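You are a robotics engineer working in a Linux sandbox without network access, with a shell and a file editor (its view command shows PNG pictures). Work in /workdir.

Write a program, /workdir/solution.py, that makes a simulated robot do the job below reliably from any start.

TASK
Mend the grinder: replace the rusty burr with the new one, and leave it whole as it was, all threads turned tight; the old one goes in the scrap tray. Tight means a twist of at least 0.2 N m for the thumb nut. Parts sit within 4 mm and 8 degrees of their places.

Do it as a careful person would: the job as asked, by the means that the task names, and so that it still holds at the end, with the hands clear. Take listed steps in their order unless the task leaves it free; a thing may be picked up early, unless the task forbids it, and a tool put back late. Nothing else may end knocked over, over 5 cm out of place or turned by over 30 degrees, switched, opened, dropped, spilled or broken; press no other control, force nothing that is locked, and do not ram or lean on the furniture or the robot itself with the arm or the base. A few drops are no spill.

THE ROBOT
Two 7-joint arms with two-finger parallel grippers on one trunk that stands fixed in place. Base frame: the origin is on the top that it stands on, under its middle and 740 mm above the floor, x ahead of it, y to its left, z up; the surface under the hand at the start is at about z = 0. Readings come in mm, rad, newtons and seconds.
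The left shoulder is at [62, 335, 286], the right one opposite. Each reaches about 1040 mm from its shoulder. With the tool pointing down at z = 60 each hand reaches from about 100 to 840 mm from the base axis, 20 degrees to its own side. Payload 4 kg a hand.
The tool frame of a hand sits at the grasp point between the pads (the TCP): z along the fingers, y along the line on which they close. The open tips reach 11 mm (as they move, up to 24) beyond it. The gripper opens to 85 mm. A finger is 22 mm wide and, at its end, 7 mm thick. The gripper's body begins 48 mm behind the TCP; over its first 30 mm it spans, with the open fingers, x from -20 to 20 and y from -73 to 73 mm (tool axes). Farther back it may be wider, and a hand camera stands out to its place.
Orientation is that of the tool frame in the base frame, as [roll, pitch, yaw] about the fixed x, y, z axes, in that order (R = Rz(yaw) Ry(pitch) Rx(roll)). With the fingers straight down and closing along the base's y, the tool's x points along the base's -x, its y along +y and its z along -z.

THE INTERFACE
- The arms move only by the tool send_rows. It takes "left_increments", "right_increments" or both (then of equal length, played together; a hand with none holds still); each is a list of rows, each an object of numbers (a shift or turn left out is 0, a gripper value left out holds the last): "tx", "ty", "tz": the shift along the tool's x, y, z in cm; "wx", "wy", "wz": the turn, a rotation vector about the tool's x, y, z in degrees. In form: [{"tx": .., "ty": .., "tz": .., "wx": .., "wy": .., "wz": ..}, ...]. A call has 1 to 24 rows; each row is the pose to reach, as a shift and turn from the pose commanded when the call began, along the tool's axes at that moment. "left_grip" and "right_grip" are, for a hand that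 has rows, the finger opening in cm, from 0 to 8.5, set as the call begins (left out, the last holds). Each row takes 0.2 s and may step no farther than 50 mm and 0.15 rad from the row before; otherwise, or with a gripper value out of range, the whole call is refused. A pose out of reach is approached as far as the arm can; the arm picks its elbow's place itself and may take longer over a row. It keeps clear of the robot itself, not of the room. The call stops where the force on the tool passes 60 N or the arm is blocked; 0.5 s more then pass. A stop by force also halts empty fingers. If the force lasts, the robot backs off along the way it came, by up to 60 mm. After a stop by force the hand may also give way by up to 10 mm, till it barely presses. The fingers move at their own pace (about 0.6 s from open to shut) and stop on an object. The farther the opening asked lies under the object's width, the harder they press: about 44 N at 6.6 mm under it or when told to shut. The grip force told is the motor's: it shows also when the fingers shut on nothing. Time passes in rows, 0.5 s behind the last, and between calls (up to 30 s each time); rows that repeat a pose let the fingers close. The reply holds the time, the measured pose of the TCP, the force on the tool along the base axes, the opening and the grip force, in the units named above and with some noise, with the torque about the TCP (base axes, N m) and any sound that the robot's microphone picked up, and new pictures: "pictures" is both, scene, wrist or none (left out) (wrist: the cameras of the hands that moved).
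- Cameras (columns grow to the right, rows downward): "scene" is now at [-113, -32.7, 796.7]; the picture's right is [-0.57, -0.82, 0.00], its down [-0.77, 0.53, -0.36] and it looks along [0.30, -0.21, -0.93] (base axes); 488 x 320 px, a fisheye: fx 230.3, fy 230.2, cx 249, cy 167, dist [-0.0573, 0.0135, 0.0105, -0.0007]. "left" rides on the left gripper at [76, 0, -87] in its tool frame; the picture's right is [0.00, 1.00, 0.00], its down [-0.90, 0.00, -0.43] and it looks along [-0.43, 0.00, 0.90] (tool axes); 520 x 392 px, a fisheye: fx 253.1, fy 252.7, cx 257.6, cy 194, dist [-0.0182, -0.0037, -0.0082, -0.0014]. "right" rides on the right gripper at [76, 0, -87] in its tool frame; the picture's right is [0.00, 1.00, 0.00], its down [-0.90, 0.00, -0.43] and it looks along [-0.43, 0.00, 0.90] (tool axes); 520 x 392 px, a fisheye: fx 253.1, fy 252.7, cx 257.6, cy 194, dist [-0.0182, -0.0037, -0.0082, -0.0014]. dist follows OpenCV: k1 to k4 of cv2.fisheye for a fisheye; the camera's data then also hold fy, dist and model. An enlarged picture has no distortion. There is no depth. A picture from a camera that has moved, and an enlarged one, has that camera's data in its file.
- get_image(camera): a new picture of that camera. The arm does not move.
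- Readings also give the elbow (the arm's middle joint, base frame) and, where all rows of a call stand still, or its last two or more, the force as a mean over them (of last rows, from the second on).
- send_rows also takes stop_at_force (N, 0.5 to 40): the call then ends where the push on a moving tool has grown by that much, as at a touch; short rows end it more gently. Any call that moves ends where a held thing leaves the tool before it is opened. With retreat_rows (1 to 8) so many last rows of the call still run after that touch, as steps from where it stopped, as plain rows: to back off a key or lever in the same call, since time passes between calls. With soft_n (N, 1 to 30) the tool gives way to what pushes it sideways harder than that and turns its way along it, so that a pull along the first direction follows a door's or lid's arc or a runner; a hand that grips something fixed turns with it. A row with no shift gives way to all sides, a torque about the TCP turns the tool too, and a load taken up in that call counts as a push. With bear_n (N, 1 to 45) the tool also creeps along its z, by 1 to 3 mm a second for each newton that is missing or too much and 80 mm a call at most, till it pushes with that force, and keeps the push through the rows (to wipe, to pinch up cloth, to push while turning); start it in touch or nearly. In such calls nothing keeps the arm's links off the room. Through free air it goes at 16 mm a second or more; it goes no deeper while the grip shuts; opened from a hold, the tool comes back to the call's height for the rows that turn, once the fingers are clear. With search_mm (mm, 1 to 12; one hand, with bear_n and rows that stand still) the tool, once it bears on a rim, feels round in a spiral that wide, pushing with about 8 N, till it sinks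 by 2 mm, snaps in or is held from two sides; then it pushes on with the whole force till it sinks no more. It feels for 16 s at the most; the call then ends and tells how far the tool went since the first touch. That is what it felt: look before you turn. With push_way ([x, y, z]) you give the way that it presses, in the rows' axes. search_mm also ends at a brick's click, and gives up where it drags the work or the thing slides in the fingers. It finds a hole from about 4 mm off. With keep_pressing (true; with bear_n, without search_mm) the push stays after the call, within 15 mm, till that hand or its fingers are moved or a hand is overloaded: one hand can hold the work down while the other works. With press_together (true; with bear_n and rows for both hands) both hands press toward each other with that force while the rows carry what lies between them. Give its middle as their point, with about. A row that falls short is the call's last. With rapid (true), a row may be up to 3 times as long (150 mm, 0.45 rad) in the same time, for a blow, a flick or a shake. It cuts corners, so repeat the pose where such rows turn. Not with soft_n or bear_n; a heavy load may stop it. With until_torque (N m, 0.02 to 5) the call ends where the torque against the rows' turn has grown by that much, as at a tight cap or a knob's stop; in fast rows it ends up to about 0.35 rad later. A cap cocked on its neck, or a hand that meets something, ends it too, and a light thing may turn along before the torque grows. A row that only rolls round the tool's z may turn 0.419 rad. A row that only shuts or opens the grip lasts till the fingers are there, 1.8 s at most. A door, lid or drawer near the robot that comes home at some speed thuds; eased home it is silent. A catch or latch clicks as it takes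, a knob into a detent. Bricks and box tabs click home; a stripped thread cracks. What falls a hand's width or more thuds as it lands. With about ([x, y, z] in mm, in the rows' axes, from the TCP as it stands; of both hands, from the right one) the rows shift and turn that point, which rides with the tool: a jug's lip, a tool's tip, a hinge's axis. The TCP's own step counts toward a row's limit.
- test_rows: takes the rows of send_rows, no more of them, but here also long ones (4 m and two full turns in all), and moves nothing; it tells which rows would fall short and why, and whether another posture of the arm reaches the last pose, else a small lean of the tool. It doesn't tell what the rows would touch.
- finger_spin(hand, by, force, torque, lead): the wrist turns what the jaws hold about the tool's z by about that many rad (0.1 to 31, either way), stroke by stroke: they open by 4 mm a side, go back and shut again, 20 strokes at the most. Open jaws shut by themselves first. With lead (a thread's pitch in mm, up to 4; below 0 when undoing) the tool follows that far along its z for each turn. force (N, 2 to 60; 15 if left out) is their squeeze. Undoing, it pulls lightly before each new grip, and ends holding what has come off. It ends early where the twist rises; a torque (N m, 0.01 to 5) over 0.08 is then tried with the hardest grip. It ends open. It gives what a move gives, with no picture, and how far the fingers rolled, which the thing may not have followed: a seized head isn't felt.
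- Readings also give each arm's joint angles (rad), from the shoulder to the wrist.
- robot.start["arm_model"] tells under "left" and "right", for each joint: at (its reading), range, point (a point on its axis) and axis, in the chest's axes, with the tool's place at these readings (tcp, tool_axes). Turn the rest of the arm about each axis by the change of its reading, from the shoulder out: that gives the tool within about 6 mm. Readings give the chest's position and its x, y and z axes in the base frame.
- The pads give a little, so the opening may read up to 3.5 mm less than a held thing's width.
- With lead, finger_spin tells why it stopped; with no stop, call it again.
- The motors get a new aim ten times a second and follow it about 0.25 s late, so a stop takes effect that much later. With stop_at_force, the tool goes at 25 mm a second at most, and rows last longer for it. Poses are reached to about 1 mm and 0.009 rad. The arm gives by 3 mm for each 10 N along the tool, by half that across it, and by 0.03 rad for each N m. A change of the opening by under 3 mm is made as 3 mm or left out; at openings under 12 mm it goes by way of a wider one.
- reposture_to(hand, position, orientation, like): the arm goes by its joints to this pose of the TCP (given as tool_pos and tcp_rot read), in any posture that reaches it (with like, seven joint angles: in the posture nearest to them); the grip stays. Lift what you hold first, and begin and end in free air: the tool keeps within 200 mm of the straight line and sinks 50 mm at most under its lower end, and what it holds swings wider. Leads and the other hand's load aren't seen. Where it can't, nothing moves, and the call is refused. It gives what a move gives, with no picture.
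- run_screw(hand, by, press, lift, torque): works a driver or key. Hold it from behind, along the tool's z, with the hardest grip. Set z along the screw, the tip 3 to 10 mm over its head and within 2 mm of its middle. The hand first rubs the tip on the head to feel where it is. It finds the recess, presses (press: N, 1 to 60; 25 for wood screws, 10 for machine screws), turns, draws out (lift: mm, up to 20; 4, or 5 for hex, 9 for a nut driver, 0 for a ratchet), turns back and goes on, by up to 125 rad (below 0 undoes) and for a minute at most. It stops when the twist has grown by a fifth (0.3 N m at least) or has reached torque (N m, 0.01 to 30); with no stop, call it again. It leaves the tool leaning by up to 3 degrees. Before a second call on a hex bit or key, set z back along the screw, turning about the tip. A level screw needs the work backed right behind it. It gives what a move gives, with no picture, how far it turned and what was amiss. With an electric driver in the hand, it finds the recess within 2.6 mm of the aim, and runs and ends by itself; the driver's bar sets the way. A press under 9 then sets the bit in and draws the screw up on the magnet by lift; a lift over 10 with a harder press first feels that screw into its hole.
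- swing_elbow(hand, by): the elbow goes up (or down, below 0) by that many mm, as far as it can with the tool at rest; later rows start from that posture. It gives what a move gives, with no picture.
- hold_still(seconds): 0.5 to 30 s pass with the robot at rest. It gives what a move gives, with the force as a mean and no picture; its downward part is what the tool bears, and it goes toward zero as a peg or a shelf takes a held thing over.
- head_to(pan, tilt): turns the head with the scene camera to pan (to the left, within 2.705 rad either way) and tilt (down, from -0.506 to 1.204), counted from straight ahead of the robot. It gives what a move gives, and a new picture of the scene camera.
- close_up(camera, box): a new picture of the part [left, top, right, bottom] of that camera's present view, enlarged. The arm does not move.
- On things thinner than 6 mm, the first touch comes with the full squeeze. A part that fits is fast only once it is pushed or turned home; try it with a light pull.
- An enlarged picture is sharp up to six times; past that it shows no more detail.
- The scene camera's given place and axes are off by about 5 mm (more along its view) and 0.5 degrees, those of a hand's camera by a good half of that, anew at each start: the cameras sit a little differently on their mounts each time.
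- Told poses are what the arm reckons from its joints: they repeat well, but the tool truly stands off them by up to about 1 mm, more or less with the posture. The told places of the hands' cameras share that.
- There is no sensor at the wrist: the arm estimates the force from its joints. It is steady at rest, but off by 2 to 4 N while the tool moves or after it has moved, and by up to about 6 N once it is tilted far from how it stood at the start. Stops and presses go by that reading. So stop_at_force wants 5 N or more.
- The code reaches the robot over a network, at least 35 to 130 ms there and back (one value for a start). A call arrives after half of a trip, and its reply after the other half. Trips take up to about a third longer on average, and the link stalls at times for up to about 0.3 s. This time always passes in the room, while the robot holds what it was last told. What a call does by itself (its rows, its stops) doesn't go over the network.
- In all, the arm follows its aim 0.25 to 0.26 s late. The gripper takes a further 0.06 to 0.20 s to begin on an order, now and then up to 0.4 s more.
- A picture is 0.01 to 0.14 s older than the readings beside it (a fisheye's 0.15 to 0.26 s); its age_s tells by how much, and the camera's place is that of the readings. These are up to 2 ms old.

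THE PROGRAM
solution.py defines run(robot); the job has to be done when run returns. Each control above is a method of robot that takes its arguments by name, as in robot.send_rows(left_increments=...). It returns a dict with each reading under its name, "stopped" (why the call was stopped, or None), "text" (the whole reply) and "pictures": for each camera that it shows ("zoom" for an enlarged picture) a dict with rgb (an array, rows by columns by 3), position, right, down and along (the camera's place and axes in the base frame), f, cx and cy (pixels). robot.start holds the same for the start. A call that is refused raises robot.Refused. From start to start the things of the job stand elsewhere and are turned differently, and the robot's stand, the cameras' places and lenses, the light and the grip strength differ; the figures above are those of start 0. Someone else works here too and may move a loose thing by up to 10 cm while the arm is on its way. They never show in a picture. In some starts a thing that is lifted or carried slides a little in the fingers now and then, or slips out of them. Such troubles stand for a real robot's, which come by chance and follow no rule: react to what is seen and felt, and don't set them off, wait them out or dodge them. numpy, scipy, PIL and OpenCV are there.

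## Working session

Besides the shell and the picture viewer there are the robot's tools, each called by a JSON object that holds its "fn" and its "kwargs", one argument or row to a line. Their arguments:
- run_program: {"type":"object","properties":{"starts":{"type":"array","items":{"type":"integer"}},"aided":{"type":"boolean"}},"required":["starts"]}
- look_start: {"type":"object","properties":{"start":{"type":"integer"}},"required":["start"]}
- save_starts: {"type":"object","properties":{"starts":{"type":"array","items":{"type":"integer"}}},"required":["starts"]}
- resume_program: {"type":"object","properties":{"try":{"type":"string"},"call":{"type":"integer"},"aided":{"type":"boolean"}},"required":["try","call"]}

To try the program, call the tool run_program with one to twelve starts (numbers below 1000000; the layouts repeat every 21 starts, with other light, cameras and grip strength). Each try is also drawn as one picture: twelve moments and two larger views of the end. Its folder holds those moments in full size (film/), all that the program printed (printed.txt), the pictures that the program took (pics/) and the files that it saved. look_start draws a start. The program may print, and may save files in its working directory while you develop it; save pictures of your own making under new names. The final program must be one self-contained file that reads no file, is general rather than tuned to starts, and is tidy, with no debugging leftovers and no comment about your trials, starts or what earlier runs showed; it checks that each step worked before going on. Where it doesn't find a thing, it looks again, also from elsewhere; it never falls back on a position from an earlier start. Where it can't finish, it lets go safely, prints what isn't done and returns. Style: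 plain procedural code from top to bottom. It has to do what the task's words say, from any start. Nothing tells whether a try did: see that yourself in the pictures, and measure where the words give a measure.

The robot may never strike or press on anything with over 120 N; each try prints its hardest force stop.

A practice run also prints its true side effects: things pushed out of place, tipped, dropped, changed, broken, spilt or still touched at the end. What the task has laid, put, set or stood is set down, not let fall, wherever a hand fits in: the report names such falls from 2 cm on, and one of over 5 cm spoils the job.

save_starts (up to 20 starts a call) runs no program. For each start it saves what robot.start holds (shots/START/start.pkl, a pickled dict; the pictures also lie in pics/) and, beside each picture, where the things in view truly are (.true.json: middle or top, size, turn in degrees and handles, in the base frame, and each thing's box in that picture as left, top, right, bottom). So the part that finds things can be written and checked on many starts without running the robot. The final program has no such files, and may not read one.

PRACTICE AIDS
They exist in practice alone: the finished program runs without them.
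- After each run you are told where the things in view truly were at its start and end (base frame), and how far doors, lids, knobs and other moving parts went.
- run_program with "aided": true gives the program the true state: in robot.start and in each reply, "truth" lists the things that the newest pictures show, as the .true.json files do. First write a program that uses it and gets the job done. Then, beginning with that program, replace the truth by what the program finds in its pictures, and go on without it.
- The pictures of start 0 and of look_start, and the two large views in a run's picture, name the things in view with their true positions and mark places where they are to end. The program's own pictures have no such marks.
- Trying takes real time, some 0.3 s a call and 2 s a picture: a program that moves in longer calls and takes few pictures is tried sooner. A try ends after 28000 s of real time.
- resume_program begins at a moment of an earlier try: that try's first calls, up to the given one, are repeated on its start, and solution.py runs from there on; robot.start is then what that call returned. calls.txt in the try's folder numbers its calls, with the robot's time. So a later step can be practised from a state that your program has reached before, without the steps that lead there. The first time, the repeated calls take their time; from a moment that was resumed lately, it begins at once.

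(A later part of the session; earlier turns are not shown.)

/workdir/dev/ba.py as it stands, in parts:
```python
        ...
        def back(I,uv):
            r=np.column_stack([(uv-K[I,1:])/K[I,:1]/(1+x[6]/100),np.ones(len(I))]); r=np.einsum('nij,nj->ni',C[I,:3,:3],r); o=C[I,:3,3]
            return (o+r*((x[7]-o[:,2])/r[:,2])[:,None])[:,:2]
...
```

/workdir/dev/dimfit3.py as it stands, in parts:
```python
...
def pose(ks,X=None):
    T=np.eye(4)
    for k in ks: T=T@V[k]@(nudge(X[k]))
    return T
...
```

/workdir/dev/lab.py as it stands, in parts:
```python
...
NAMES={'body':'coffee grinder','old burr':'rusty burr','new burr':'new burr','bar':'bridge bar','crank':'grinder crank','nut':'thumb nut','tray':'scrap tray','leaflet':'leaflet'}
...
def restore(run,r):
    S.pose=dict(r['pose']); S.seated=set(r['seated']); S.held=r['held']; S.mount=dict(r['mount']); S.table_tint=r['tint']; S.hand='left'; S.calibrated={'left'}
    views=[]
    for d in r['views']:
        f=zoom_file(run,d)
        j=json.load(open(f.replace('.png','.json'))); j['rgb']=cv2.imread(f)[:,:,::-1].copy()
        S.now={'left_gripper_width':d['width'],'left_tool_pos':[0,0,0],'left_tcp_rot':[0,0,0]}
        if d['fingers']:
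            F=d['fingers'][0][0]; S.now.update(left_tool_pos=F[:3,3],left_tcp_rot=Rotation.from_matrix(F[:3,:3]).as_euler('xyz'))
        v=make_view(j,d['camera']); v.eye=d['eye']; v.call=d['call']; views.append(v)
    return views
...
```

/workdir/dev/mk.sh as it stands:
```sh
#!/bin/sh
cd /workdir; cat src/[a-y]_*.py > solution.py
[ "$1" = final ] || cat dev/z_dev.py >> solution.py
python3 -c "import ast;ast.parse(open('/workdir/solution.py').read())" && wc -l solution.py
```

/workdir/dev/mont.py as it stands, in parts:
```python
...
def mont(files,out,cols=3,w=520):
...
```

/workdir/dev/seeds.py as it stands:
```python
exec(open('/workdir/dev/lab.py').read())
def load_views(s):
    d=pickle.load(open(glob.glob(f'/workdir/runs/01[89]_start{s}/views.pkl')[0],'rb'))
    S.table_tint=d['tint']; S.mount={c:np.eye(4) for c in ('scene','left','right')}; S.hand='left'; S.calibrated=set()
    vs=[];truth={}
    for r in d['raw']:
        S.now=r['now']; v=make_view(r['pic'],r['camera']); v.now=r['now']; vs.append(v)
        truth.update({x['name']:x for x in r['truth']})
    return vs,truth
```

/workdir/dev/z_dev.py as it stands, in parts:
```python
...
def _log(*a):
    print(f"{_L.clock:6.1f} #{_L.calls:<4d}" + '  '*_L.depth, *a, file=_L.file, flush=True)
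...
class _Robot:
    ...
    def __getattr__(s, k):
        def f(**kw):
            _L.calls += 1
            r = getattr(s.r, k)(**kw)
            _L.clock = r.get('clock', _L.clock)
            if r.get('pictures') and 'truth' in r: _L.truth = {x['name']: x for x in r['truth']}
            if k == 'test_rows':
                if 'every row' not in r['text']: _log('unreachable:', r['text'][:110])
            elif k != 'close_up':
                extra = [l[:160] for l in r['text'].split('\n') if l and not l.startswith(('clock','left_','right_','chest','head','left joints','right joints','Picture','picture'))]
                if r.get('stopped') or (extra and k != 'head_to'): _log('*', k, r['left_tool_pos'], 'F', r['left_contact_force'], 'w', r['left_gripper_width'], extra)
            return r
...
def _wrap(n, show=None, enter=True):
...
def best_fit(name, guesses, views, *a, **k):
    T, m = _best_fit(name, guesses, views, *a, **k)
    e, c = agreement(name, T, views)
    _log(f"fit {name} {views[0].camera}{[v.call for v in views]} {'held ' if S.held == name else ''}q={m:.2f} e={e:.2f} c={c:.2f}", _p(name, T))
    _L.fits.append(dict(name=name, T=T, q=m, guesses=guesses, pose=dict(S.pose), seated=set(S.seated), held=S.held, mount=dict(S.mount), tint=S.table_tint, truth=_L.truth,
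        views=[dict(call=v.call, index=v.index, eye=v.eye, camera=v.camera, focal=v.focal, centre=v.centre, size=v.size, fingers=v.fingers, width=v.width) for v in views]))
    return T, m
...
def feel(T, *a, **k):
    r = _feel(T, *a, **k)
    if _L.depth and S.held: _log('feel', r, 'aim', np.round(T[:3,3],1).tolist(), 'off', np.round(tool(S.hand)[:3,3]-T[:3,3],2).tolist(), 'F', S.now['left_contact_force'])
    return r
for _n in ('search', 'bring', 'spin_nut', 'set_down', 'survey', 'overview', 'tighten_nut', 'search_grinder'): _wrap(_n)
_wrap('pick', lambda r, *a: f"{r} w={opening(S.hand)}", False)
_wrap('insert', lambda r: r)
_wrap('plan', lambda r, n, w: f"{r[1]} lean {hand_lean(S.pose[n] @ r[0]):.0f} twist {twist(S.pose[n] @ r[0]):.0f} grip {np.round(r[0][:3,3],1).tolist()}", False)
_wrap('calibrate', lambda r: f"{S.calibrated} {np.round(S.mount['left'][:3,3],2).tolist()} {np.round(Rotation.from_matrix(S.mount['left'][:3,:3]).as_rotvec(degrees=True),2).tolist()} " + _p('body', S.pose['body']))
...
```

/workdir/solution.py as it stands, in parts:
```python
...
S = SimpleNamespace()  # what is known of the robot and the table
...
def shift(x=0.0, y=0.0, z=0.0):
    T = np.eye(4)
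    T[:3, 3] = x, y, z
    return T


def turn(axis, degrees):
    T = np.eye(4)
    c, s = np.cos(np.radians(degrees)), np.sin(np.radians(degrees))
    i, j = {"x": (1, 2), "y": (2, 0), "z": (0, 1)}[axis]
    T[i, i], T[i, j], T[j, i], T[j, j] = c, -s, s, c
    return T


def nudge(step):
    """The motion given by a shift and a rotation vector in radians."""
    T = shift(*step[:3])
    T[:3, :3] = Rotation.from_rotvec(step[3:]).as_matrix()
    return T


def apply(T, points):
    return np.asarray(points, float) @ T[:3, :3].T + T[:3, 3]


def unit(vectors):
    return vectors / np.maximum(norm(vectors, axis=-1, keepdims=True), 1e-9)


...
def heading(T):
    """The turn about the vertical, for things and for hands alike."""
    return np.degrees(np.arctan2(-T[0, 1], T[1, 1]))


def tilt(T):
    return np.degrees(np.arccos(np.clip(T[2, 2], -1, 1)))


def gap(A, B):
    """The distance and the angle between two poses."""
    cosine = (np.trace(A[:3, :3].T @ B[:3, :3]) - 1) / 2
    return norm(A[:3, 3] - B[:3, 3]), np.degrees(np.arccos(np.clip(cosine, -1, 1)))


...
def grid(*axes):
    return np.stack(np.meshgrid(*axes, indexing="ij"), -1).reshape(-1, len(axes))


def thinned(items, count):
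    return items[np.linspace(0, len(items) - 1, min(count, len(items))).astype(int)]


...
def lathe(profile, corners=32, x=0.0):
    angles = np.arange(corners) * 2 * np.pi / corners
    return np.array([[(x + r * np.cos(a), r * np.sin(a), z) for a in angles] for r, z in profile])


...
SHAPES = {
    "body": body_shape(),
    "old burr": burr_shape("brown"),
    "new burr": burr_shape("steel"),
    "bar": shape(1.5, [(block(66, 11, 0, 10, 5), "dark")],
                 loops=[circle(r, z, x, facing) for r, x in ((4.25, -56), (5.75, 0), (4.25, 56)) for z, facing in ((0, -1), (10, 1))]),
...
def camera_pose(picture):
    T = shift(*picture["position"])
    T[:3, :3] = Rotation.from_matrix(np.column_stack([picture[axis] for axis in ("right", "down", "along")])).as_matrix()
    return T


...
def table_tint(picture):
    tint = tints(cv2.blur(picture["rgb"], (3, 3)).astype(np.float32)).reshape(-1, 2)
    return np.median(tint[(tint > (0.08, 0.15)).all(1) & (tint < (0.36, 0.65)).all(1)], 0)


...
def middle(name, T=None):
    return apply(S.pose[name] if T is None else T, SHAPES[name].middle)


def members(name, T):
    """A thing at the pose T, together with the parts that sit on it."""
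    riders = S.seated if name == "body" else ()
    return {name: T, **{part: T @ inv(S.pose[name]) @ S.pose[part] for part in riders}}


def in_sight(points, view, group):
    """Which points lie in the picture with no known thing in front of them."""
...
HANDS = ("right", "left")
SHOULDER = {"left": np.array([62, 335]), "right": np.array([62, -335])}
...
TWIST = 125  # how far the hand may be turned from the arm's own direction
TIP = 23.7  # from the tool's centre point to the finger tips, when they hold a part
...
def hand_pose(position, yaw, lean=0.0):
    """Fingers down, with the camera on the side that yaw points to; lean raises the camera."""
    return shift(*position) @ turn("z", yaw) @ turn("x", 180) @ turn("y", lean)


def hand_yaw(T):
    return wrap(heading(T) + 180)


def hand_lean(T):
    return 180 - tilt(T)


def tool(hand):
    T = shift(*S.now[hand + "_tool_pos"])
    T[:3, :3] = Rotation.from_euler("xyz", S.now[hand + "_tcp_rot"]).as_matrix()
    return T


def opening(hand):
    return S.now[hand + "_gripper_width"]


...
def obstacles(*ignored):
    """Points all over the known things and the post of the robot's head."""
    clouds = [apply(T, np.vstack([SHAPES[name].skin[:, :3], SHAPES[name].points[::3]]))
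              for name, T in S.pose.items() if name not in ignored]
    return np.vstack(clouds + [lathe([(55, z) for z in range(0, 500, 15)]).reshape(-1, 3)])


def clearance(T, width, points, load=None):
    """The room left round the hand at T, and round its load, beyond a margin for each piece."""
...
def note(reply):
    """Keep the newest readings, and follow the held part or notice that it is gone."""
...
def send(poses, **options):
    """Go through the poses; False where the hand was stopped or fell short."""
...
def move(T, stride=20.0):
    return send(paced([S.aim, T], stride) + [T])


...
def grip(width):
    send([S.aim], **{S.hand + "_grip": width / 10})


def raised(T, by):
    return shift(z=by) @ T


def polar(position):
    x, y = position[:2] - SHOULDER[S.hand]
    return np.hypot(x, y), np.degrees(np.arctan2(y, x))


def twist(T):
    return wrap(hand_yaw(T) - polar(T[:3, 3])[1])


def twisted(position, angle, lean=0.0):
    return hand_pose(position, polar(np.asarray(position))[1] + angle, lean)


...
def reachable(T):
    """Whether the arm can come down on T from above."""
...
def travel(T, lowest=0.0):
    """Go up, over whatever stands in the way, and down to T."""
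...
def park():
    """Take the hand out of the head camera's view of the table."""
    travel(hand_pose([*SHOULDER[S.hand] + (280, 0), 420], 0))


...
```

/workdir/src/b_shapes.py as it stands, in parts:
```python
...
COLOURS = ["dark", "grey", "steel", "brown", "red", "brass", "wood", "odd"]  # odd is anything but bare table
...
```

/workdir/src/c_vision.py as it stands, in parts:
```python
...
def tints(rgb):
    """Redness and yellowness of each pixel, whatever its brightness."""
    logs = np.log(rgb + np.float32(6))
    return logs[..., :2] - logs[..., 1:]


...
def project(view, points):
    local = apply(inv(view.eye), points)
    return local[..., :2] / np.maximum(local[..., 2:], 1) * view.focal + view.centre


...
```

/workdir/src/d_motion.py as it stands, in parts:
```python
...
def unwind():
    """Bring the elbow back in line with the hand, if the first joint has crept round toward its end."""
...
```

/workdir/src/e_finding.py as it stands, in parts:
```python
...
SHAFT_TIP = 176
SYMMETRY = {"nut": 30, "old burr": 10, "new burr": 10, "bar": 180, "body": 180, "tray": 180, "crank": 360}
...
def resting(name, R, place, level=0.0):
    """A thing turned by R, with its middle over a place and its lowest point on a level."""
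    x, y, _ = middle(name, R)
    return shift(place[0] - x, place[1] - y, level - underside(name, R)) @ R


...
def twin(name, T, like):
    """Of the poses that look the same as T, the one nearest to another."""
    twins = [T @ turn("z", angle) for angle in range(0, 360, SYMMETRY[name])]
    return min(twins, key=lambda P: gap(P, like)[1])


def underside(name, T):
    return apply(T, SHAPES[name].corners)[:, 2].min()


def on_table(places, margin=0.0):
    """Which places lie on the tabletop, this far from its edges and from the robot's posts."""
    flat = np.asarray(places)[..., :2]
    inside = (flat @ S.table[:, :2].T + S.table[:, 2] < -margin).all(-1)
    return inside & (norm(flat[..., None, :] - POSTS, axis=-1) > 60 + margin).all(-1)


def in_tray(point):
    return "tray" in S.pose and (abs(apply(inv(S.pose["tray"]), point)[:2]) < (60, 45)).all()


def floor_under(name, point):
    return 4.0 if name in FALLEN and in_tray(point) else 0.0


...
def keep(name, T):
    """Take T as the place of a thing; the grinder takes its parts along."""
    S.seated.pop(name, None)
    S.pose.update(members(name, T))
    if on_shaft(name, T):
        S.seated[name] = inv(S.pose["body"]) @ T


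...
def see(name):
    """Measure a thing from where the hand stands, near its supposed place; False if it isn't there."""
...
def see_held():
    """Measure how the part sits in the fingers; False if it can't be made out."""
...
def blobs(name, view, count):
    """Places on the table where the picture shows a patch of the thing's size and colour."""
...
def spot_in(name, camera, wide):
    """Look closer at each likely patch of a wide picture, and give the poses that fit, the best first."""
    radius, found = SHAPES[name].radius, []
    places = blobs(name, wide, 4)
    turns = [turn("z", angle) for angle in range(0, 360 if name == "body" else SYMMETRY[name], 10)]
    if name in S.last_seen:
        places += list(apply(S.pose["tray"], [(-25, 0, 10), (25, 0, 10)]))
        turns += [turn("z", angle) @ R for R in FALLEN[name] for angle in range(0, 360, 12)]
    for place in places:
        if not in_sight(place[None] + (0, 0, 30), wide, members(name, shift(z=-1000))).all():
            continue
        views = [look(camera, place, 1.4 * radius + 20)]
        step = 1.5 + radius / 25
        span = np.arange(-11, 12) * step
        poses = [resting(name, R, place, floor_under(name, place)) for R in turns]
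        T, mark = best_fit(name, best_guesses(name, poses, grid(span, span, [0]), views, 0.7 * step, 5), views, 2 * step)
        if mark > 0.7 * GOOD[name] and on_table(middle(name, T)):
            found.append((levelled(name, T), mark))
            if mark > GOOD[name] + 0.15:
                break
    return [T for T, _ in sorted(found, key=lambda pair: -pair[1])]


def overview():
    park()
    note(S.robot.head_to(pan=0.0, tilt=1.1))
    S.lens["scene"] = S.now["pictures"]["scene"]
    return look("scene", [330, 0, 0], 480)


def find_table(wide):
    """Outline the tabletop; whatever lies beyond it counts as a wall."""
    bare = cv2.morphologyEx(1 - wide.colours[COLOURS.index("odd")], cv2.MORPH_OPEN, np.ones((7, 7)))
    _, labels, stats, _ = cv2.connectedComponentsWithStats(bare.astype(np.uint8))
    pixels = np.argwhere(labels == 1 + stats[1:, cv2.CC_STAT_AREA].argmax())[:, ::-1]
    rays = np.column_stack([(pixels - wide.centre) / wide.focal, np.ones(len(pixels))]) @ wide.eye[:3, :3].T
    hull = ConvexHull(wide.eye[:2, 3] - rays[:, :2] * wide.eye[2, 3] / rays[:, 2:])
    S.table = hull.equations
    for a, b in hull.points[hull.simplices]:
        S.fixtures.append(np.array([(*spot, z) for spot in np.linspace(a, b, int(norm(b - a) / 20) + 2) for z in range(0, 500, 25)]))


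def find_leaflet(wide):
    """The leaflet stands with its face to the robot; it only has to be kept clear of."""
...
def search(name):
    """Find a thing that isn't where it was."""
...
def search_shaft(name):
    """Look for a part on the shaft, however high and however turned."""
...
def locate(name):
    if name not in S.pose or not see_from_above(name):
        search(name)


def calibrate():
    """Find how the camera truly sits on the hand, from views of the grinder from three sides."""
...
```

```bash
cd /workdir && python3 - <<'EOF'
def sub(f,a,b,n=1):
    s=open(f).read(); assert s.count(a)>=1,(f,a); open(f,'w').write(s.replace(a,b) if n==0 else s.replace(a,b,n))
E='src/e_finding.py'
sub(E,'''        if not in_sight(place[None] + (0, 0, 30), wide, members(name, shift(z=-1000))).all():
            continue
''','')
sub(E,'''        places += list(apply(S.pose["tray"], [(-25, 0, 10), (25, 0, 10)]))
''','''        places += [apply(S.pose["tray"], (x, 0, 10)) for x in (-25, 25) if "tray" in S.pose]
''')
EOF
cat > src/f_job.py <<'EOF'
# ---------------------------------------------------------------- handling parts

# A hold is its middle, the ways round that the fingers may close on it, and the width there.
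# Only a part's first hold is exact enough for the shaft; the others are for a part that has fallen.
ROUND = [turn("z", angle) for angle in range(0, 360, 30)]
ACROSS = [turn("z", 0), turn("z", 180)]
THROUGH = [turn("x", 90), turn("x", -90)]
BURR_HOLDS = [((0, 0, 35), ROUND, 22), ((0, 0, 5), ROUND, 39)]
HOLDS = {
    "nut": [((0, 0, 7), [R @ turn("z", 15) for R in ROUND], 25), ((0, 0, 11.5), [R @ THROUGH[0] for R in ROUND] + [R @ THROUGH[1] for R in ROUND], 23)],
    "old burr": BURR_HOLDS,
    "new burr": BURR_HOLDS,
    "bar": [((x, 0, 5.5), ACROSS, 22) for x in (0, 28, -28, 50, -50)] + [((x, 0, 5), THROUGH, 10) for x in (20, -20)],
    "crank": [((1, 0, 5.5), ACROSS, 22), ((83, 0, 30), ROUND, 24), ((45, 0, 5.5), ACROSS, 18), ((30, 0, 4.5), THROUGH, 9)],
}
HOVER = 60


def grips(name):
    """Poses of the hand in the part's frame, each with its width and its hold's rank, the handiest first."""
    options = []
    for rank, (centre, ways, width) in enumerate(HOLDS[name]):
        for way in ways:
            roll = abs((S.pose[name] @ way)[2, 1])
            for lean, depth in grid(range(-180, 180, 15), (4, 1, -2)) if roll < 0.72 else ():
                G = shift(*centre) @ way @ hand_pose((0, 0, 0), 0, lean) @ shift(z=depth - TIP)
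                T = S.pose[name] @ G
                failures = sum(distance < 5 and angle < 20 for distance, angle in (gap(T, P) for P in S.failed))
                if hand_lean(T) < 62 and abs(twist(T)) < TWIST and failures < 2:
                    cost = hand_lean(T) + abs(twist(T)) / 10 - 4 * depth + 100 * roll + 25 * min(rank, 2)
                    options.append((cost, G, width, rank))
    return [option[1:] for option in sorted(options, key=lambda option: option[0])]


def workable(T, width, points):
    """Whether the hand can come down on T, opened for a part of that width."""
    return abs(twist(T)) < TWIST and hand_lean(T) < 62 \
        and all(clearance(raised(T, by), width + SPARE, points) > 0 for by in (0, 10, 25, 50, 100, 150)) and reachable(T)


def free_spots(name):
    """Bare places on the table for a part, the handiest first."""
    places = grid(np.arange(170, 600, 20), np.arange(-300, 420, 20), [0])
    points = thinned(obstacles(name), 4000)[:, :2]
    room = np.array([norm(points - place[:2], axis=1).min() for place in places]) - SHAPES[name].radius
    reach = norm(places[:, :2] - SHOULDER[S.hand], axis=1)
    cost = norm(places[:, :2] - S.pose["body"][:2, 3], axis=1) + 0.3 * abs(reach - 400) + 3 * np.maximum(65 - room, 0)
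    cost[(room < 25) | (reach < 230) | ~on_table(places, 130)] = np.inf
    spots = []
    while len(spots) < 4 and cost.min() < np.inf:
        spots.append(places[cost.argmin()])
        cost[norm(places - spots[-1], axis=1) < 90] = np.inf
    return spots


def slant(name, T):
    """How far a part is from upright; the bar is the same either way up."""
    return min(tilt(T), 180 - tilt(T)) if name == "bar" else tilt(T)


def righted(name, G):
    """How a part in the grip G is turned for setting down: upright, if leaning the hand gets it near enough."""
    R = hand_pose((0, 0, 0), 0) @ inv(G)
    if slant(name, R) > 95:
        return R
    axis = unit(np.cross(R[:3, 2], (0, 0, np.sign(R[2, 2]) if name == "bar" else 1)))
    return nudge(np.r_[0, 0, 0, axis * np.radians(min(slant(name, R), 52))]) @ R


def targets(name, where, G, spots):
    """Poses for the part at a destination, the handiest first for the grip G."""
    if where == "shaft":
        seat = S.pose["body"] @ S.seat[name]
        poses = [seat @ turn("z", angle) for angle in range(0, 360, SYMMETRY[name])]
        poses.sort(key=lambda T: gap(T, seat)[1] if name == "bar" else abs(twist(T @ G)))
        return [T for T in poses if hand_lean(T @ G) < 15]
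    R, poses = righted(name, G), []
    for drop in (0, 8):
        for place in [middle("tray")] if where == "tray" else spots:
            for angle in (np.clip(twist(S.pose[name] @ G), -60, 60), 0, 60, -60, 120, -120):
                yaw = polar(place)[1] + angle - hand_yaw(R @ G)
                poses.append(resting(name, turn("z", yaw) @ R, place, floor_under(name, place) + drop))
    return poses


def plan(name, where):
    """A grip, its width and where it takes the part: to its destination, or else to a better place on the table."""
    unwind()
    everything, others, spots = obstacles(), obstacles(name), free_spots(name)
    options, free = grips(name), {}
    bettered = 180 if underside(name, S.pose[name]) > 6 else max(1, slant(name, S.pose[name]) - 40)
    for stop, allowed in ((where, 180 if where == "tray" else 1), ("table", 1), ("table", bettered)):
        for index, (G, width, rank) in enumerate(options):
            if slant(name, righted(name, G)) > allowed or (stop == "shaft" and rank > 0):
                continue
            if index not in free:
                free[index] = workable(S.pose[name] @ G, width, everything)
            if free[index] and any(workable(T @ G, width, others) for T in targets(name, stop, G, spots)):
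                return G, width, stop
    return None


def pick(name, G, width):
    """Grip a part and lift it clear; False if that didn't work."""
    planned = S.pose[name]
    grip(max(width + SPARE, 40))
    if not travel(raised(planned @ G, HOVER)):
        S.failed += [planned @ G] * 2
        return False
    for thing in ("body", name) if name in S.seated else (name,):
        if not see(thing):
            search(thing)
            return False
    distance, angle = gap(planned, S.pose[name])
    if distance > 8 or angle > 16:
        return False
    T = S.pose[name] @ G
    grip(width + SPARE)
    move(raised(T, 30))
    feel(T, 4.0)
    if gap(T, tool(S.hand))[0] < 4:
        grip(0)
        if abs(opening(S.hand) - width) < 3.5:
            return lift(name)
        grip(width + SPARE)
    S.failed.append(T)
    move(raised(S.aim, HOVER))
    return False


def lift(name):
    """Raise the gripped part until it is free; where it sticks, put it back."""
    T, before = S.aim, S.pose[name]
    S.held, S.held_width, S.in_hand = name, opening(S.hand), inv(tool(S.hand)) @ before
    S.seated.pop(name, None)
    low = underside(name, before)
    if not feel(raised(T, SHAFT_TIP + 12 - low if low > 60 else 30), 4.0, 12) and S.held:
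        move(T, 4.0)
        S.failed.append(T)
        release()
        keep(name, before)
    return S.held is not None


def release():
    """Open the fingers and draw the hand up."""
    S.held = None
    grip(S.held_width + SPARE)
    move(raised(S.aim, HOVER))
    grip(max(S.held_width + SPARE, 40))


def steer(T):
    """Go to T and make up for the sideways error that the arm reports; gives the pose to command."""
    aim = T
    for _ in range(3):
        if not feel(aim, 4.0):
            break
        error = (T[:3, 3] - tool(S.hand)[:3, 3]) * (1, 1, 0)
        if norm(error) < 0.35:
            break
        aim = shift(*0.7 * error) @ aim
    return aim


def first_goal(where):
    """The handiest pose for the held part at a destination that the hand can reach, or None."""
    name, G = S.held, inv(S.in_hand)
    points, spots = obstacles(name), free_spots(name)
    return next((T for T in targets(name, where, G, spots) if workable(raised(T @ G, 3), S.held_width, points)), None)


def set_down(where):
    """Set the held part on the table or into the tray; False if it slipped out on the way."""
    name = S.held
    for _ in range(5):
        goal = first_goal(where)
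        if goal is None:
            where = "table"
            continue
        arrived = travel(raised(goal @ inv(S.in_hand), 45))
        if S.held and where == "tray":
            before = middle("tray")
            if not see("tray"):
                search("tray")
            arrived = arrived and norm(middle("tray") - before) < 10
        if not S.held:
            return False
        if not arrived:
            continue
        see_held()
        T = goal @ inv(S.in_hand)
        move(raised(T, 14))
        feel(raised(T, -3))
        if not S.held:
            return False
        if underside(name, S.pose[name]) < underside(name, goal) + 8:
            keep(name, shift(*(S.pose[name][:3, 3] - goal[:3, 3]) * (1, 1, 0)) @ goal)
            release()
            if slant(name, goal) > 1 or not see(name):
                search(name)
            return True
        if where == "table":
            S.fixtures.append(middle(name, goal) + grid(*[np.arange(-20, 21, 4)] * 3))
        move(raised(S.aim, 45))
    raise RuntimeError(f"the {name} could not be set down")


def insert():
    """Put the held part on the shaft; where it won't go on, it is set back on the table."""
    name = S.held
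    for miss in [(0, 0), (0, 0), (0, 0), (0.8, 0), (-0.8, 0), (0, 0.8), (0, -0.8)]:
        goal = first_goal("shaft")
        if goal is None:
            break
        on_body, entry = inv(S.pose["body"]) @ goal, SHAFT_TIP - goal[2, 3]
        travel(raised(goal @ inv(S.in_hand), entry + 22))
        if S.held and not see("body"):
            search("body")
        if not S.held:
            return False
        if gap(S.pose["body"] @ on_body, goal)[0] > 8:
            continue
        if not see_held():
            break
        goal = S.pose["body"] @ on_body
        T = shift(*miss) @ goal @ inv(S.in_hand)
        if hand_lean(T) > 15:
            break
        aim = steer(raised(T, entry + 3))
        if S.held:
            feel(raised(aim, -entry - 6), 2.5)
        if not S.held:
            return False
        see_held()
        if S.pose[name][2, 3] < goal[2, 3] + 2.5:
            keep(name, goal)
            release()
            if not (see("body") and see(name)):
                search(name)
            return True
        feel(raised(S.aim, SHAFT_TIP + 12 - S.pose[name][2, 3]), 4.0, 15)
        if not S.held:
            return False
    set_down("table")
    return False


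def is_seated(name):
    if name not in S.seated:
        return False
    seat = S.pose["body"] @ S.seat[name]
    return S.pose[name][2, 3] < seat[2, 3] + 2 and gap(twin(name, S.pose[name], seat), seat)[1] < (20 if name == "nut" else 7.5)


def bring(name, where):
    """Take a part to the table, the tray or the shaft, as often as it takes."""
    S.failed = []
    for _ in range(14):
        if name not in S.pose:
            search(name)
        if is_seated(name) if where == "shaft" else where == "table" and underside(name, S.pose[name]) < 10:
            return
        choice = plan(name, where)
        if choice and pick(name, *choice[:2]):
            placed = insert() if choice[2] == "shaft" else set_down(choice[2])
        else:
            placed = choice is None
        if placed and where == "tray" and in_tray(middle(name)):
            return
        if choice is None and not dig_out(name, where):
            break
    raise RuntimeError(f"the {name} could not be brought to the {where}")


def dig_out(name, where):
    """Get at a part that has fallen into the hopper by taking off what sits above it; False if nothing does."""
    above = [part for part in ("crank", "bar") if part in S.seated and part != name]
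    if not above or name in S.seated or underside(name, S.pose[name]) < 60:
        return False
    for part in above + [name]:
        bring(part, "table")
    for part in above[::-1] if where == "shaft" else ():
        bring(part, "shaft")
    return True


# ---------------------------------------------------------------- the nut

PITCH = 1.0
NUT_HOME = 162  # height of the nut's underside when it is tight
NUT_FREE = 168  # and before its thread takes
NUT_WIDTH = 25
STROKE = 240


def over_nut(height, angle):
    return twisted(apply(S.pose["body"], [0, 0, height + 3 + TIP]), angle)


def come_to_nut(angle):
    """Measure the nut and put the open fingers round it; gives its height."""
    for _ in range(4):
        unwind()
        grip(NUT_WIDTH + SPARE + 4)
        before = S.pose["body"]
        travel(raised(over_nut(NUT_FREE, angle), 45))
        if not see("body"):
            search("body")
        elif gap(before, S.pose["body"])[0] < 8 and see("nut"):
            height = float(np.clip(S.pose["nut"][2, 3], NUT_HOME, NUT_FREE))
            move(raised(over_nut(height, angle), 22))
            if feel(over_nut(height, angle), 4.0):
                S.held_width = NUT_WIDTH
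                return height
            move(raised(S.aim, 45))
    raise RuntimeError("the fingers could not be put round the nut")


def spin_nut(strokes):
    """Run the nut up its thread by so many strokes of the wrist, or down if they are negative."""
    way = np.sign(strokes)
    angles = np.linspace(-STROKE / 2, STROKE / 2, 12) * way
    height = come_to_nut(angles[0])
    for stroke in range(abs(strokes)):
        if stroke:
            send([over_nut(height, angle) for angle in angles[-2::-1]])
        grip(0)
        held = abs(opening(S.hand) - NUT_WIDTH) < 3
        climb = np.clip(height + way * PITCH * (STROKE / 2 + way * angles) / 360, NUT_HOME, NUT_FREE)
        turned = held and send([over_nut(z, angle) for z, angle in zip(climb[1:], angles[1:])])
        height = climb[-1]
        grip(NUT_WIDTH + 11)
        if not turned:
            break
    release()
    if not see("body"):
        search("body")
    if not see("nut"):
        search("nut")


def take_nut_off():
    """Unscrew the nut, turning on for as long as it won't lift."""
    for _ in range(4):
        if "nut" not in S.seated:
            break
        spin_nut(int(np.ceil(max(NUT_FREE - S.pose["nut"][2, 3], 0) / PITCH * 360 / STROKE + 0.5)))
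        S.failed = []
        choice = "nut" in S.seated and S.pose["nut"][2, 3] > NUT_FREE - 1 and plan("nut", "table")
        if choice and pick("nut", *choice[:2]):
            set_down("table")
        if "nut" not in S.pose:
            search("nut")
    bring("nut", "table")


def tighten_nut():
    """Run the nut down, then turn it till the wrist feels the twist; False if it isn't tight then."""
    for _ in range(3):
        strokes = int((min(S.pose["nut"][2, 3] - 0.5, NUT_FREE) - NUT_HOME - 0.5) / PITCH * 360 / STROKE)
        if strokes < 2:
            break
        spin_nut(-strokes)
        if "nut" not in S.seated:
            return False
    for _ in range(5):
        come_to_nut(0)
        note(S.robot.finger_spin(hand=S.hand, by=6.28, force=20, torque=0.4, lead=PITCH))
        S.aim, felt = tool(S.hand), "rose to the torque" in S.now["text"]
        release()
        if see("body") and see("nut") and felt and S.pose["nut"][2, 3] < NUT_HOME + 1.5:
            return True
    return False


# ---------------------------------------------------------------- the job

def begin(robot):
    S.robot, S.now = robot, robot.start
    S.lens = dict(robot.start["pictures"])
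    S.on_hand = {hand: inv(tool(hand)) @ camera_pose(S.lens[hand]) for hand in HANDS}
    S.mount = {camera: np.eye(4) for camera in S.lens}
    S.table_tint = {camera: table_tint(picture) for camera, picture in S.lens.items()}
    S.calibrated, S.pose, S.last_seen, S.in_reach, S.failed, S.held = set(), {}, {}, {}, [], None
    S.fixtures = [lathe([(55, z) for z in range(0, 500, 15)]).reshape(-1, 3) + (*post, 0) for post in POSTS]
    S.seat = {"old burr": shift(z=94), "new burr": shift(z=94), "bar": shift(z=143), "crank": shift(z=153), "nut": shift(z=NUT_FREE)}
    S.seated = {**{part: S.seat[part] for part in ("old burr", "bar", "crank")}, "nut": shift(z=NUT_HOME)}
    for hand in HANDS:
        S.hand, S.aim = hand, tool(hand)
        park()


def survey():
    """Find everything on the table, and which way the crank points."""
    wide = overview()
    find_table(wide)
    find_leaflet(wide)
    for name in ("body", "tray", "new burr"):
        found = spot_in(name, "scene", wide)
        if found:
            keep(name, found[0])
        else:
            search(name)
    for _ in range(3):
        calibrate()
        if S.calibrated:
            break
        search("body")
    if not (S.calibrated and search_shaft("crank")):
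        raise RuntimeError("the grinder could not be measured")
    S.seat["crank"] = S.seat["crank"] @ turn("z", 90 * round(heading(S.seated["crank"]) / 90))
    locate("new burr")
    locate("tray")


def let_go():
    """Lower whatever is still in the hand on to a bare place."""
    name = S.held
    for place in free_spots(name)[:1]:
        travel(shift(*place[:2] - middle(name)[:2], 0) @ S.aim)
    if S.held:
        feel(raised(S.aim, -underside(name, S.pose[name]) - 3), 4.0)
    release()


def run(robot):
    begin(robot)
    try:
        survey()
        take_nut_off()
        bring("crank", "table")
        bring("bar", "table")
        bring("old burr", "tray")
        bring("new burr", "shaft")
        bring("bar", "shaft")
        bring("crank", "shaft")
        for _ in range(3):
            bring("nut", "shaft")
            if tighten_nut():
                break
        else:
            raise RuntimeError("the nut is not tight")
        print("Done: the new burr is in, the nut is tight and the rusty burr is in the tray.")
    except (RuntimeError, robot.Refused) as trouble:
        print(f"The grinder is not mended: {trouble}.")
        if S.held:
            let_go()
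    park()
EOF
python3 - <<'EOF'
def sub(f,a,b,n=1):
    s=open(f).read(); assert s.count(a)>=1,(f,a); open(f,'w').write(s.replace(a,b) if n==0 else s.replace(a,b,n))
Z='/workdir/dev/z_dev.py'
sub(Z,"'search_grinder'): _wrap(_n)","'search_shaft', 'dig_out'): _wrap(_n)")
sub(Z,'''lambda r, n, w: f"{r[1]} lean''','''lambda r, n, w: r and f"{r[2]} w{r[1]} lean''')
sub(Z,"seated=set(S.seated)","seated=dict(S.seated), table=S.table, fixtures=S.fixtures")
sub(Z,"if 'every row' not in r['text']: _log('unreachable:', r['text'][:110])","if 'every row' not in r['text']: _log('unreachable:', r['text'][:110])\n            elif k == 'reposture_to': _log('reposture', S.now['left_joint angles'], '->', r['left_joint angles'], r['stopped'])")
sub('/workdir/dev/lab.py',"S.seated=set(r['seated'])","S.seated=dict(r['seated']); S.table=r['table']; S.fixtures=r['fixtures']")
EOF
dev/mk.sh; python3 -m pyflakes solution.py 2>&1 | head
python3 - <<'EOF'
exec(open('/workdir/dev/seeds.py').read())
ims=[]
for s in range(21,42):
    vs,t=load_views(s); v=vs[0]; S.pose={}; S.seated={}; S.now=v.now; S.fixtures=[]
    find_table(v); find_leaflet(v)
    P=np.vstack(S.fixtures); P=P[P[:,2]==0]
    xs=np.arange(0,1200,5); ys=np.arange(-700,900,5)
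    a=xs[on_table(np.column_stack([xs,0*xs+150]))]; b=ys[on_table(np.column_stack([0*ys+300,ys]))]
    print(s,a.max(),b.min(),b.max(),len(np.vstack(S.fixtures)),'leaflet' in S.pose, end=' | ')
EOF
```

```text
1421 solution.py
python3.13: No module named pyflakes
21 775 -450 675 4640 True | 22 895 -415 530 4320 True | 23 830 -510 675 4720 True | 24 740 -560 675 4520 True | 25 825 -490 675 4680 True | 26 825 -505 670 4700 True | 27 810 -495 675 4660 True | 28 795 -450 675 4560 True | 29 755 -630 660 4740 True | 30 725 -445 675 4520 True | 31 1180 -500 675 5360 True | 32 810 -445 675 4520 True | 33 760 -495 675 4520 True | 34 810 -545 675 4660 True | 35 775 -535 675 4560 True | 36 805 -445 675 4600 True | 37 1195 -670 675 7040 True | 38 795 -485 675 4580 True | 39 825 -615 675 4620 True | 40 770 -635 645 4860 True | 41 795 -580 675 4560 True | 
```

```bash
cd /workdir && python3 - <<'EOF'
exec(open('/workdir/dev/seeds.py').read())
ims=[]
for s in (31,37,30):
    vs,t=load_views(s); v=vs[0]
    red, yellow = (tints(v.image) - S.table_tint[v.camera]).transpose(2, 0, 1)
    print(s,S.table_tint['scene'],table_tint({'rgb':v.image}),[ (red[y,x].round(2),yellow[y,x].round(2)) for y,x in ((60,130),(110,130),(350,120),(250,330))])
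    ims+=[np.clip(v.image[...,::-1],0,255).astype(np.uint8),(np.dstack([v.colours[-1]]*3)*255).astype(np.uint8)]
mont(ims,'/tmp/a.png',6,330)
EOF
```

```text
31 [0.22 0.3 ] [0.21 0.32] [(np.float32(-0.12), np.float32(-0.08)), (np.float32(-0.1), np.float32(-0.08)), (np.float32(-0.1), np.float32(-0.14)), (np.float32(0.01), np.float32(0.07))]
37 [0.2  0.29] [0.2  0.33] [(np.float32(-0.1), np.float32(-0.11)), (np.float32(-0.08), np.float32(-0.1)), (np.float32(-0.08), np.float32(-0.15)), (np.float32(0.01), np.float32(0.1))]
30 [0.22 0.35] [0.21 0.35] [(np.float32(-0.12), np.float32(-0.23)), (np.float32(-0.12), np.float32(-0.22)), (np.float32(-0.13), np.float32(-0.28)), (np.float32(-0.05), np.float32(-0.14))]
```

View /tmp/a.png

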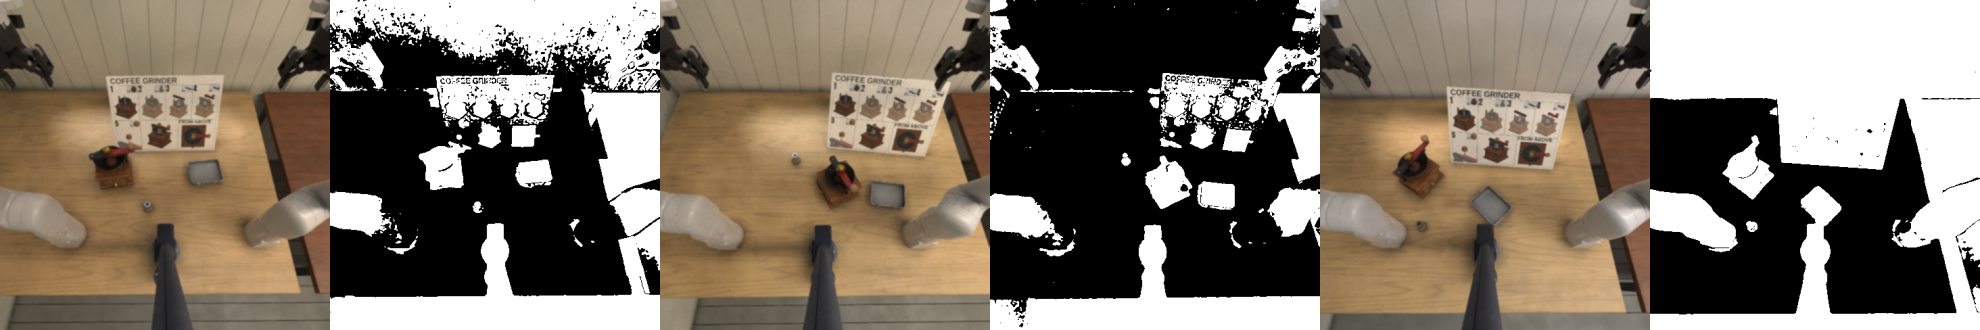

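```bash
cd /workdir && python3 - <<'EOF'
def sub(f,a,b,n=1):
    s=open(f).read(); assert s.count(a)>=1,(f,a); open(f,'w').write(s.replace(a,b) if n==0 else s.replace(a,b,n))
sub('src/e_finding.py','''    bare = cv2.morphologyEx(1 - wide.colours[COLOURS.index("odd")], cv2.MORPH_OPEN, np.ones((7, 7)))''','''    covered = wide.colours[[COLOURS.index("odd"), COLOURS.index("steel")]].max(0)
    bare = cv2.morphologyEx(1 - covered, cv2.MORPH_OPEN, np.ones((7, 7)))''')
EOF
python3 - <<'EOF'
exec(open('/workdir/dev/seeds.py').read())
ims=[]; out={}
for s in range(21,42):
    vs,t=load_views(s); v=vs[0]; S.pose={}; S.seated={}; S.now=v.now; S.fixtures=[]
    find_table(v); find_leaflet(v)
    xs=np.arange(0,1200,5); ys=np.arange(-700,900,5)
    a=xs[on_table(np.column_stack([xs,0*xs+150]))]; b=ys[on_table(np.column_stack([0*ys+300,ys]))]
    print(s,a.max(),b.min(),b.max(),'leaflet' in S.pose, end=' | ')
    L=dict(S.pose)
    for vi,v in enumerate(vs):
        S.pose=dict(L); S.now=v.now; S.seated={'crank':shift(z=153),'nut':shift(z=162),'bar':shift(z=143)}
        for name in ('body','tray','new burr'):
            c=np.array(t[NAMES[name]]['centre']); u=project(v,c)
            if (u>10).all() and (u<v.size-10).all():
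                f=blobs(name,v,4); d=[norm(p[:2]-c[:2]) for p in f]+[999]; i=int(np.argmin(d))
                out.setdefault((name,vi>0),[]).append((i,d[i]))
            keep(name,resting(name,turn('z',t[NAMES[name]]['yaw']),c))
print()
for key,o in out.items():
    o=np.array(o); print(key,''.join(str(int(x)) for x in o[:,0]),np.sort(o[:,1])[::-1][:5].round())
EOF
dev/mk.sh
```

```text
21 770 -440 675 True | 22 895 -360 525 True | 23 825 -505 675 True | 24 735 -530 675 True | 25 820 -485 675 True | 26 820 -500 670 True | 27 805 -490 675 True | 28 785 -445 675 True | 29 745 -630 655 True | 30 715 -440 675 True | 31 770 -435 675 True | 32 805 -440 675 True | 33 750 -490 675 True | 34 805 -540 675 True | 35 770 -530 675 True | 36 795 -440 675 True | 37 765 -575 675 True | 38 785 -480 675 True | 39 815 -590 675 True | 40 770 -635 640 True | 41 790 -580 675 True | 
('body', False) 000000000000000000000 [47. 38. 38. 37. 36.]
('tray', False) 000000000000000000000 [15. 15. 15. 14. 14.]
('new burr', False) 000000000000000000000 [25. 23. 22. 19. 18.]
('body', True) 000000000000000000000000000000000000000000 [70. 59. 49. 48. 47.]
('tray', True) 0000000000000000000000000000000000 [25. 23. 21. 20. 16.]
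('new burr', True) 01000000000000000010000000000000000000000 [24. 20. 18. 16. 16.]
1422 solution.py
```

{"fn": "run_program", "kwargs": {
  "starts": [3,7,9,0,16,18],
  "aided": true
}}

```text
start 3: the program ran to its end; ended at 560 s after 342 calls; force stops 0; side effects: none; picture: runs/020_start3/film.png
truly, at the start (base frame, mm): coffee grinder middle [195.0, 154.0, 88.0], turned -113.0 degrees; new burr middle [373.0, 70.0, 24.0], turned -101.0 degrees; bridge bar middle [198.0, 153.0, 148.0], turned -113.0 degrees; grinder crank middle [181.0, 114.0, 174.0], turned -113.0 degrees; thumb nut middle [198.0, 153.0, 173.0], turned -113.0 degrees; rusty burr middle [198.0, 153.0, 118.0], turned -113.0 degrees; scrap top [230.0, -113.0, 4.0], turned 155.0 degrees; leaflet middle [602.0, -153.0, 133.0], turned -81.0 degrees; scrap tray middle [230.0, -113.0, 13.0], turned 155.0 degrees
truly, at the end (base frame, mm): coffee grinder middle [195.0, 155.0, 88.0], turned -113.0 degrees; new burr middle [198.0, 153.0, 118.0], turned -120.0 degrees; bridge bar middle [198.0, 153.0, 148.0], turned -113.0 degrees; grinder crank middle [181.0, 115.0, 173.0], turned -113.0 degrees; thumb nut middle [198.0, 153.0, 173.0], turned 112.0 degrees; rusty burr middle [230.0, -114.0, 28.0], turned -135.0 degrees; scrap top [230.0, -113.0, 4.0], turned 155.0 degrees
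Done: the new burr is in, the nut is tight and the rusty burr is in the tray.

start 7: the program ran to its end; ended at 535 s after 346 calls; force stops 0; side effects: none; picture: runs/020_start7/film.png
truly, at the start (base frame, mm): coffee grinder middle [287.0, 228.0, 88.0], turned -89.0 degrees; new burr middle [140.0, 5.0, 24.0], turned -40.0 degrees; bridge bar middle [291.0, 228.0, 148.0], turned -89.0 degrees; grinder crank middle [292.0, 186.0, 174.0], turned -89.0 degrees; thumb nut middle [291.0, 228.0, 173.0], turned -89.0 degrees; rusty burr middle [291.0, 228.0, 118.0], turned -89.0 degrees; scrap top [286.0, -97.0, 4.0], turned -27.0 degrees; leaflet middle [573.0, -54.0, 133.0], turned -76.0 degrees; scrap tray middle [286.0, -97.0, 13.0], turned -27.0 degrees
truly, at the end (base frame, mm): coffee grinder middle [287.0, 228.0, 88.0], turned -89.0 degrees; new burr middle [290.0, 227.0, 118.0], turned -6.0 degrees; bridge bar middle [290.0, 228.0, 148.0], turned -89.0 degrees; grinder crank middle [291.0, 186.0, 173.0], turned -89.0 degrees; thumb nut middle [290.0, 228.0, 173.0], turned 132.0 degrees; rusty burr middle [286.0, -98.0, 28.0], turned -133.0 degrees; scrap top [286.0, -97.0, 4.0], turned -27.0 degrees
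Done: the new burr is in, the nut is tight and the rusty burr is in the tray.

start 9: the program ran to its end; ended at 609 s after 394 calls; force stops 0; side effects: none; picture: runs/020_start9/film.png
truly, at the start (base frame, mm): coffee grinder middle [279.0, 253.0, 88.0], turned -35.0 degrees; new burr middle [88.0, 229.0, 24.0], turned -10.0 degrees; bridge bar middle [281.0, 255.0, 148.0], turned -35.0 degrees; grinder crank middle [315.0, 231.0, 174.0], turned -35.0 degrees; thumb nut middle [281.0, 255.0, 173.0], turned -35.0 degrees; rusty burr middle [281.0, 255.0, 118.0], turned -35.0 degrees; scrap top [163.0, -21.0, 4.0], turned -135.0 degrees; leaflet middle [431.0, -74.0, 133.0], turned -95.0 degrees; scrap tray middle [163.0, -21.0, 13.0], turned -135.0 degrees
truly, at the end (base frame, mm): coffee grinder middle [279.0, 253.0, 88.0], turned -35.0 degrees; new burr middle [280.0, 255.0, 118.0], turned 30.0 degrees; bridge bar middle [281.0, 255.0, 148.0], turned -35.0 degrees; grinder crank middle [314.0, 231.0, 173.0], turned -36.0 degrees; thumb nut middle [281.0, 255.0, 173.0], turned -172.0 degrees; rusty burr middle [164.0, -21.0, 28.0], turned -89.0 degrees; scrap top [163.0, -21.0, 4.0], turned -135.0 degrees; leaflet middle [431.0, -74.0, 133.0], turned -95.0 degrees
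Done: the new burr is in, the nut is tight and the rusty burr is in the tray.

start 0: the program ran to its end; ended at 597 s after 448 calls; force stops 0; side effects: none; picture: runs/020_start0/film.png
truly, at the start (base frame, mm): coffee grinder middle [257.0, 125.0, 88.0], turned -97.0 degrees; new burr middle [398.0, 189.0, 24.0], turned 90.0 degrees; bridge bar middle [260.0, 124.0, 148.0], turned -97.0 degrees; grinder crank middle [255.0, 83.0, 174.0], turned -97.0 degrees; thumb nut middle [260.0, 124.0, 173.0], turned -97.0 degrees; rusty burr middle [260.0, 124.0, 118.0], turned -97.0 degrees; scrap top [319.0, -162.0, 4.0], turned -68.0 degrees; leaflet middle [572.0, -44.0, 133.0], turned -82.0 degrees; scrap tray middle [319.0, -162.0, 13.0], turned -68.0 degrees
truly, at the end (base frame, mm): coffee grinder middle [257.0, 125.0, 88.0], turned -98.0 degrees; new burr middle [260.0, 124.0, 118.0], turned 67.0 degrees; bridge bar middle [261.0, 124.0, 148.0], turned -97.0 degrees; grinder crank middle [255.0, 83.0, 174.0], turned -98.0 degrees; thumb nut middle [389.0, 160.0, 12.0], turned -168.0 degrees; rusty burr middle [321.0, -162.0, 28.0], turned -115.0 degrees; scrap top [319.0, -162.0, 4.0], turned -68.0 degrees; leaflet middle [542.0, -46.0, 133.0], turned -75.0 degrees; scrap tray middle [319.0, -162.0, 13.0], turned -68.0 degrees
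The grinder is not mended: the nut could not be found.

start 16: the program ran to its end; ended at 658 s after 434 calls; force stops 0; side effects: none; picture: runs/020_start16/film.png
truly, at the start (base frame, mm): coffee grinder middle [240.0, -56.0, 88.0], turned -154.0 degrees; new burr middle [367.0, 112.0, 24.0], turned -140.0 degrees; bridge bar middle [241.0, -59.0, 148.0], turned -154.0 degrees; grinder crank middle [203.0, -77.0, 174.0], turned -154.0 degrees; thumb nut middle [241.0, -59.0, 173.0], turned -154.0 degrees; rusty burr middle [241.0, -59.0, 118.0], turned -154.0 degrees; scrap top [209.0, -249.0, 4.0], turned -98.0 degrees; leaflet middle [504.0, -237.0, 133.0], turned -96.0 degrees; scrap tray middle [209.0, -249.0, 13.0], turned -98.0 degrees
truly, at the end (base frame, mm): coffee grinder middle [240.0, -55.0, 88.0], turned -155.0 degrees; new burr middle [242.0, -59.0, 118.0], turned -167.0 degrees; bridge bar middle [242.0, -59.0, 148.0], turned -154.0 degrees; grinder crank middle [204.0, -77.0, 173.0], turned -154.0 degrees; thumb nut middle [242.0, -58.0, 173.0], turned 41.0 degrees; rusty burr middle [209.0, -251.0, 19.0], turned 180.0 degrees; scrap top [209.0, -249.0, 4.0], turned -98.0 degrees; leaflet middle [504.0, -237.0, 133.0], turned -96.0 degrees; scrap tray middle [209.0, -249.0, 13.0], turned -98.0 degrees
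Done: the new burr is in, the nut is tight and the rusty burr is in the tray.

start 18: the program ran to its end; ended at 571 s after 365 calls; force stops 0; side effects: none; picture: runs/020_start18/film.png
truly, at the start (base frame, mm): coffee grinder middle [393.0, 86.0, 88.0], turned -106.0 degrees; new burr middle [124.0, -92.0, 24.0], turned 171.0 degrees; bridge bar middle [397.0, 85.0, 148.0], turned -106.0 degrees; grinder crank middle [385.0, 45.0, 174.0], turned -106.0 degrees; thumb nut middle [397.0, 85.0, 173.0], turned -106.0 degrees; rusty burr middle [397.0, 85.0, 118.0], turned -106.0 degrees; scrap top [404.0, -103.0, 4.0], turned 177.0 degrees; scrap tray middle [404.0, -103.0, 13.0], turned 177.0 degrees; leaflet middle [682.0, -91.0, 133.0], turned -95.0 degrees
truly, at the end (base frame, mm): coffee grinder middle [393.0, 87.0, 88.0], turned -106.0 degrees; new burr middle [397.0, 85.0, 118.0], turned -149.0 degrees; bridge bar middle [397.0, 85.0, 148.0], turned -106.0 degrees; grinder crank middle [385.0, 45.0, 173.0], turned -106.0 degrees; thumb nut middle [396.0, 86.0, 173.0], turned 53.0 degrees; rusty burr middle [403.0, -103.0, 28.0], turned -123.0 degrees; scrap top [404.0, -103.0, 4.0], turned 177.0 degrees
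Done: the new burr is in, the nut is tight and the rusty burr is in the tray.
```

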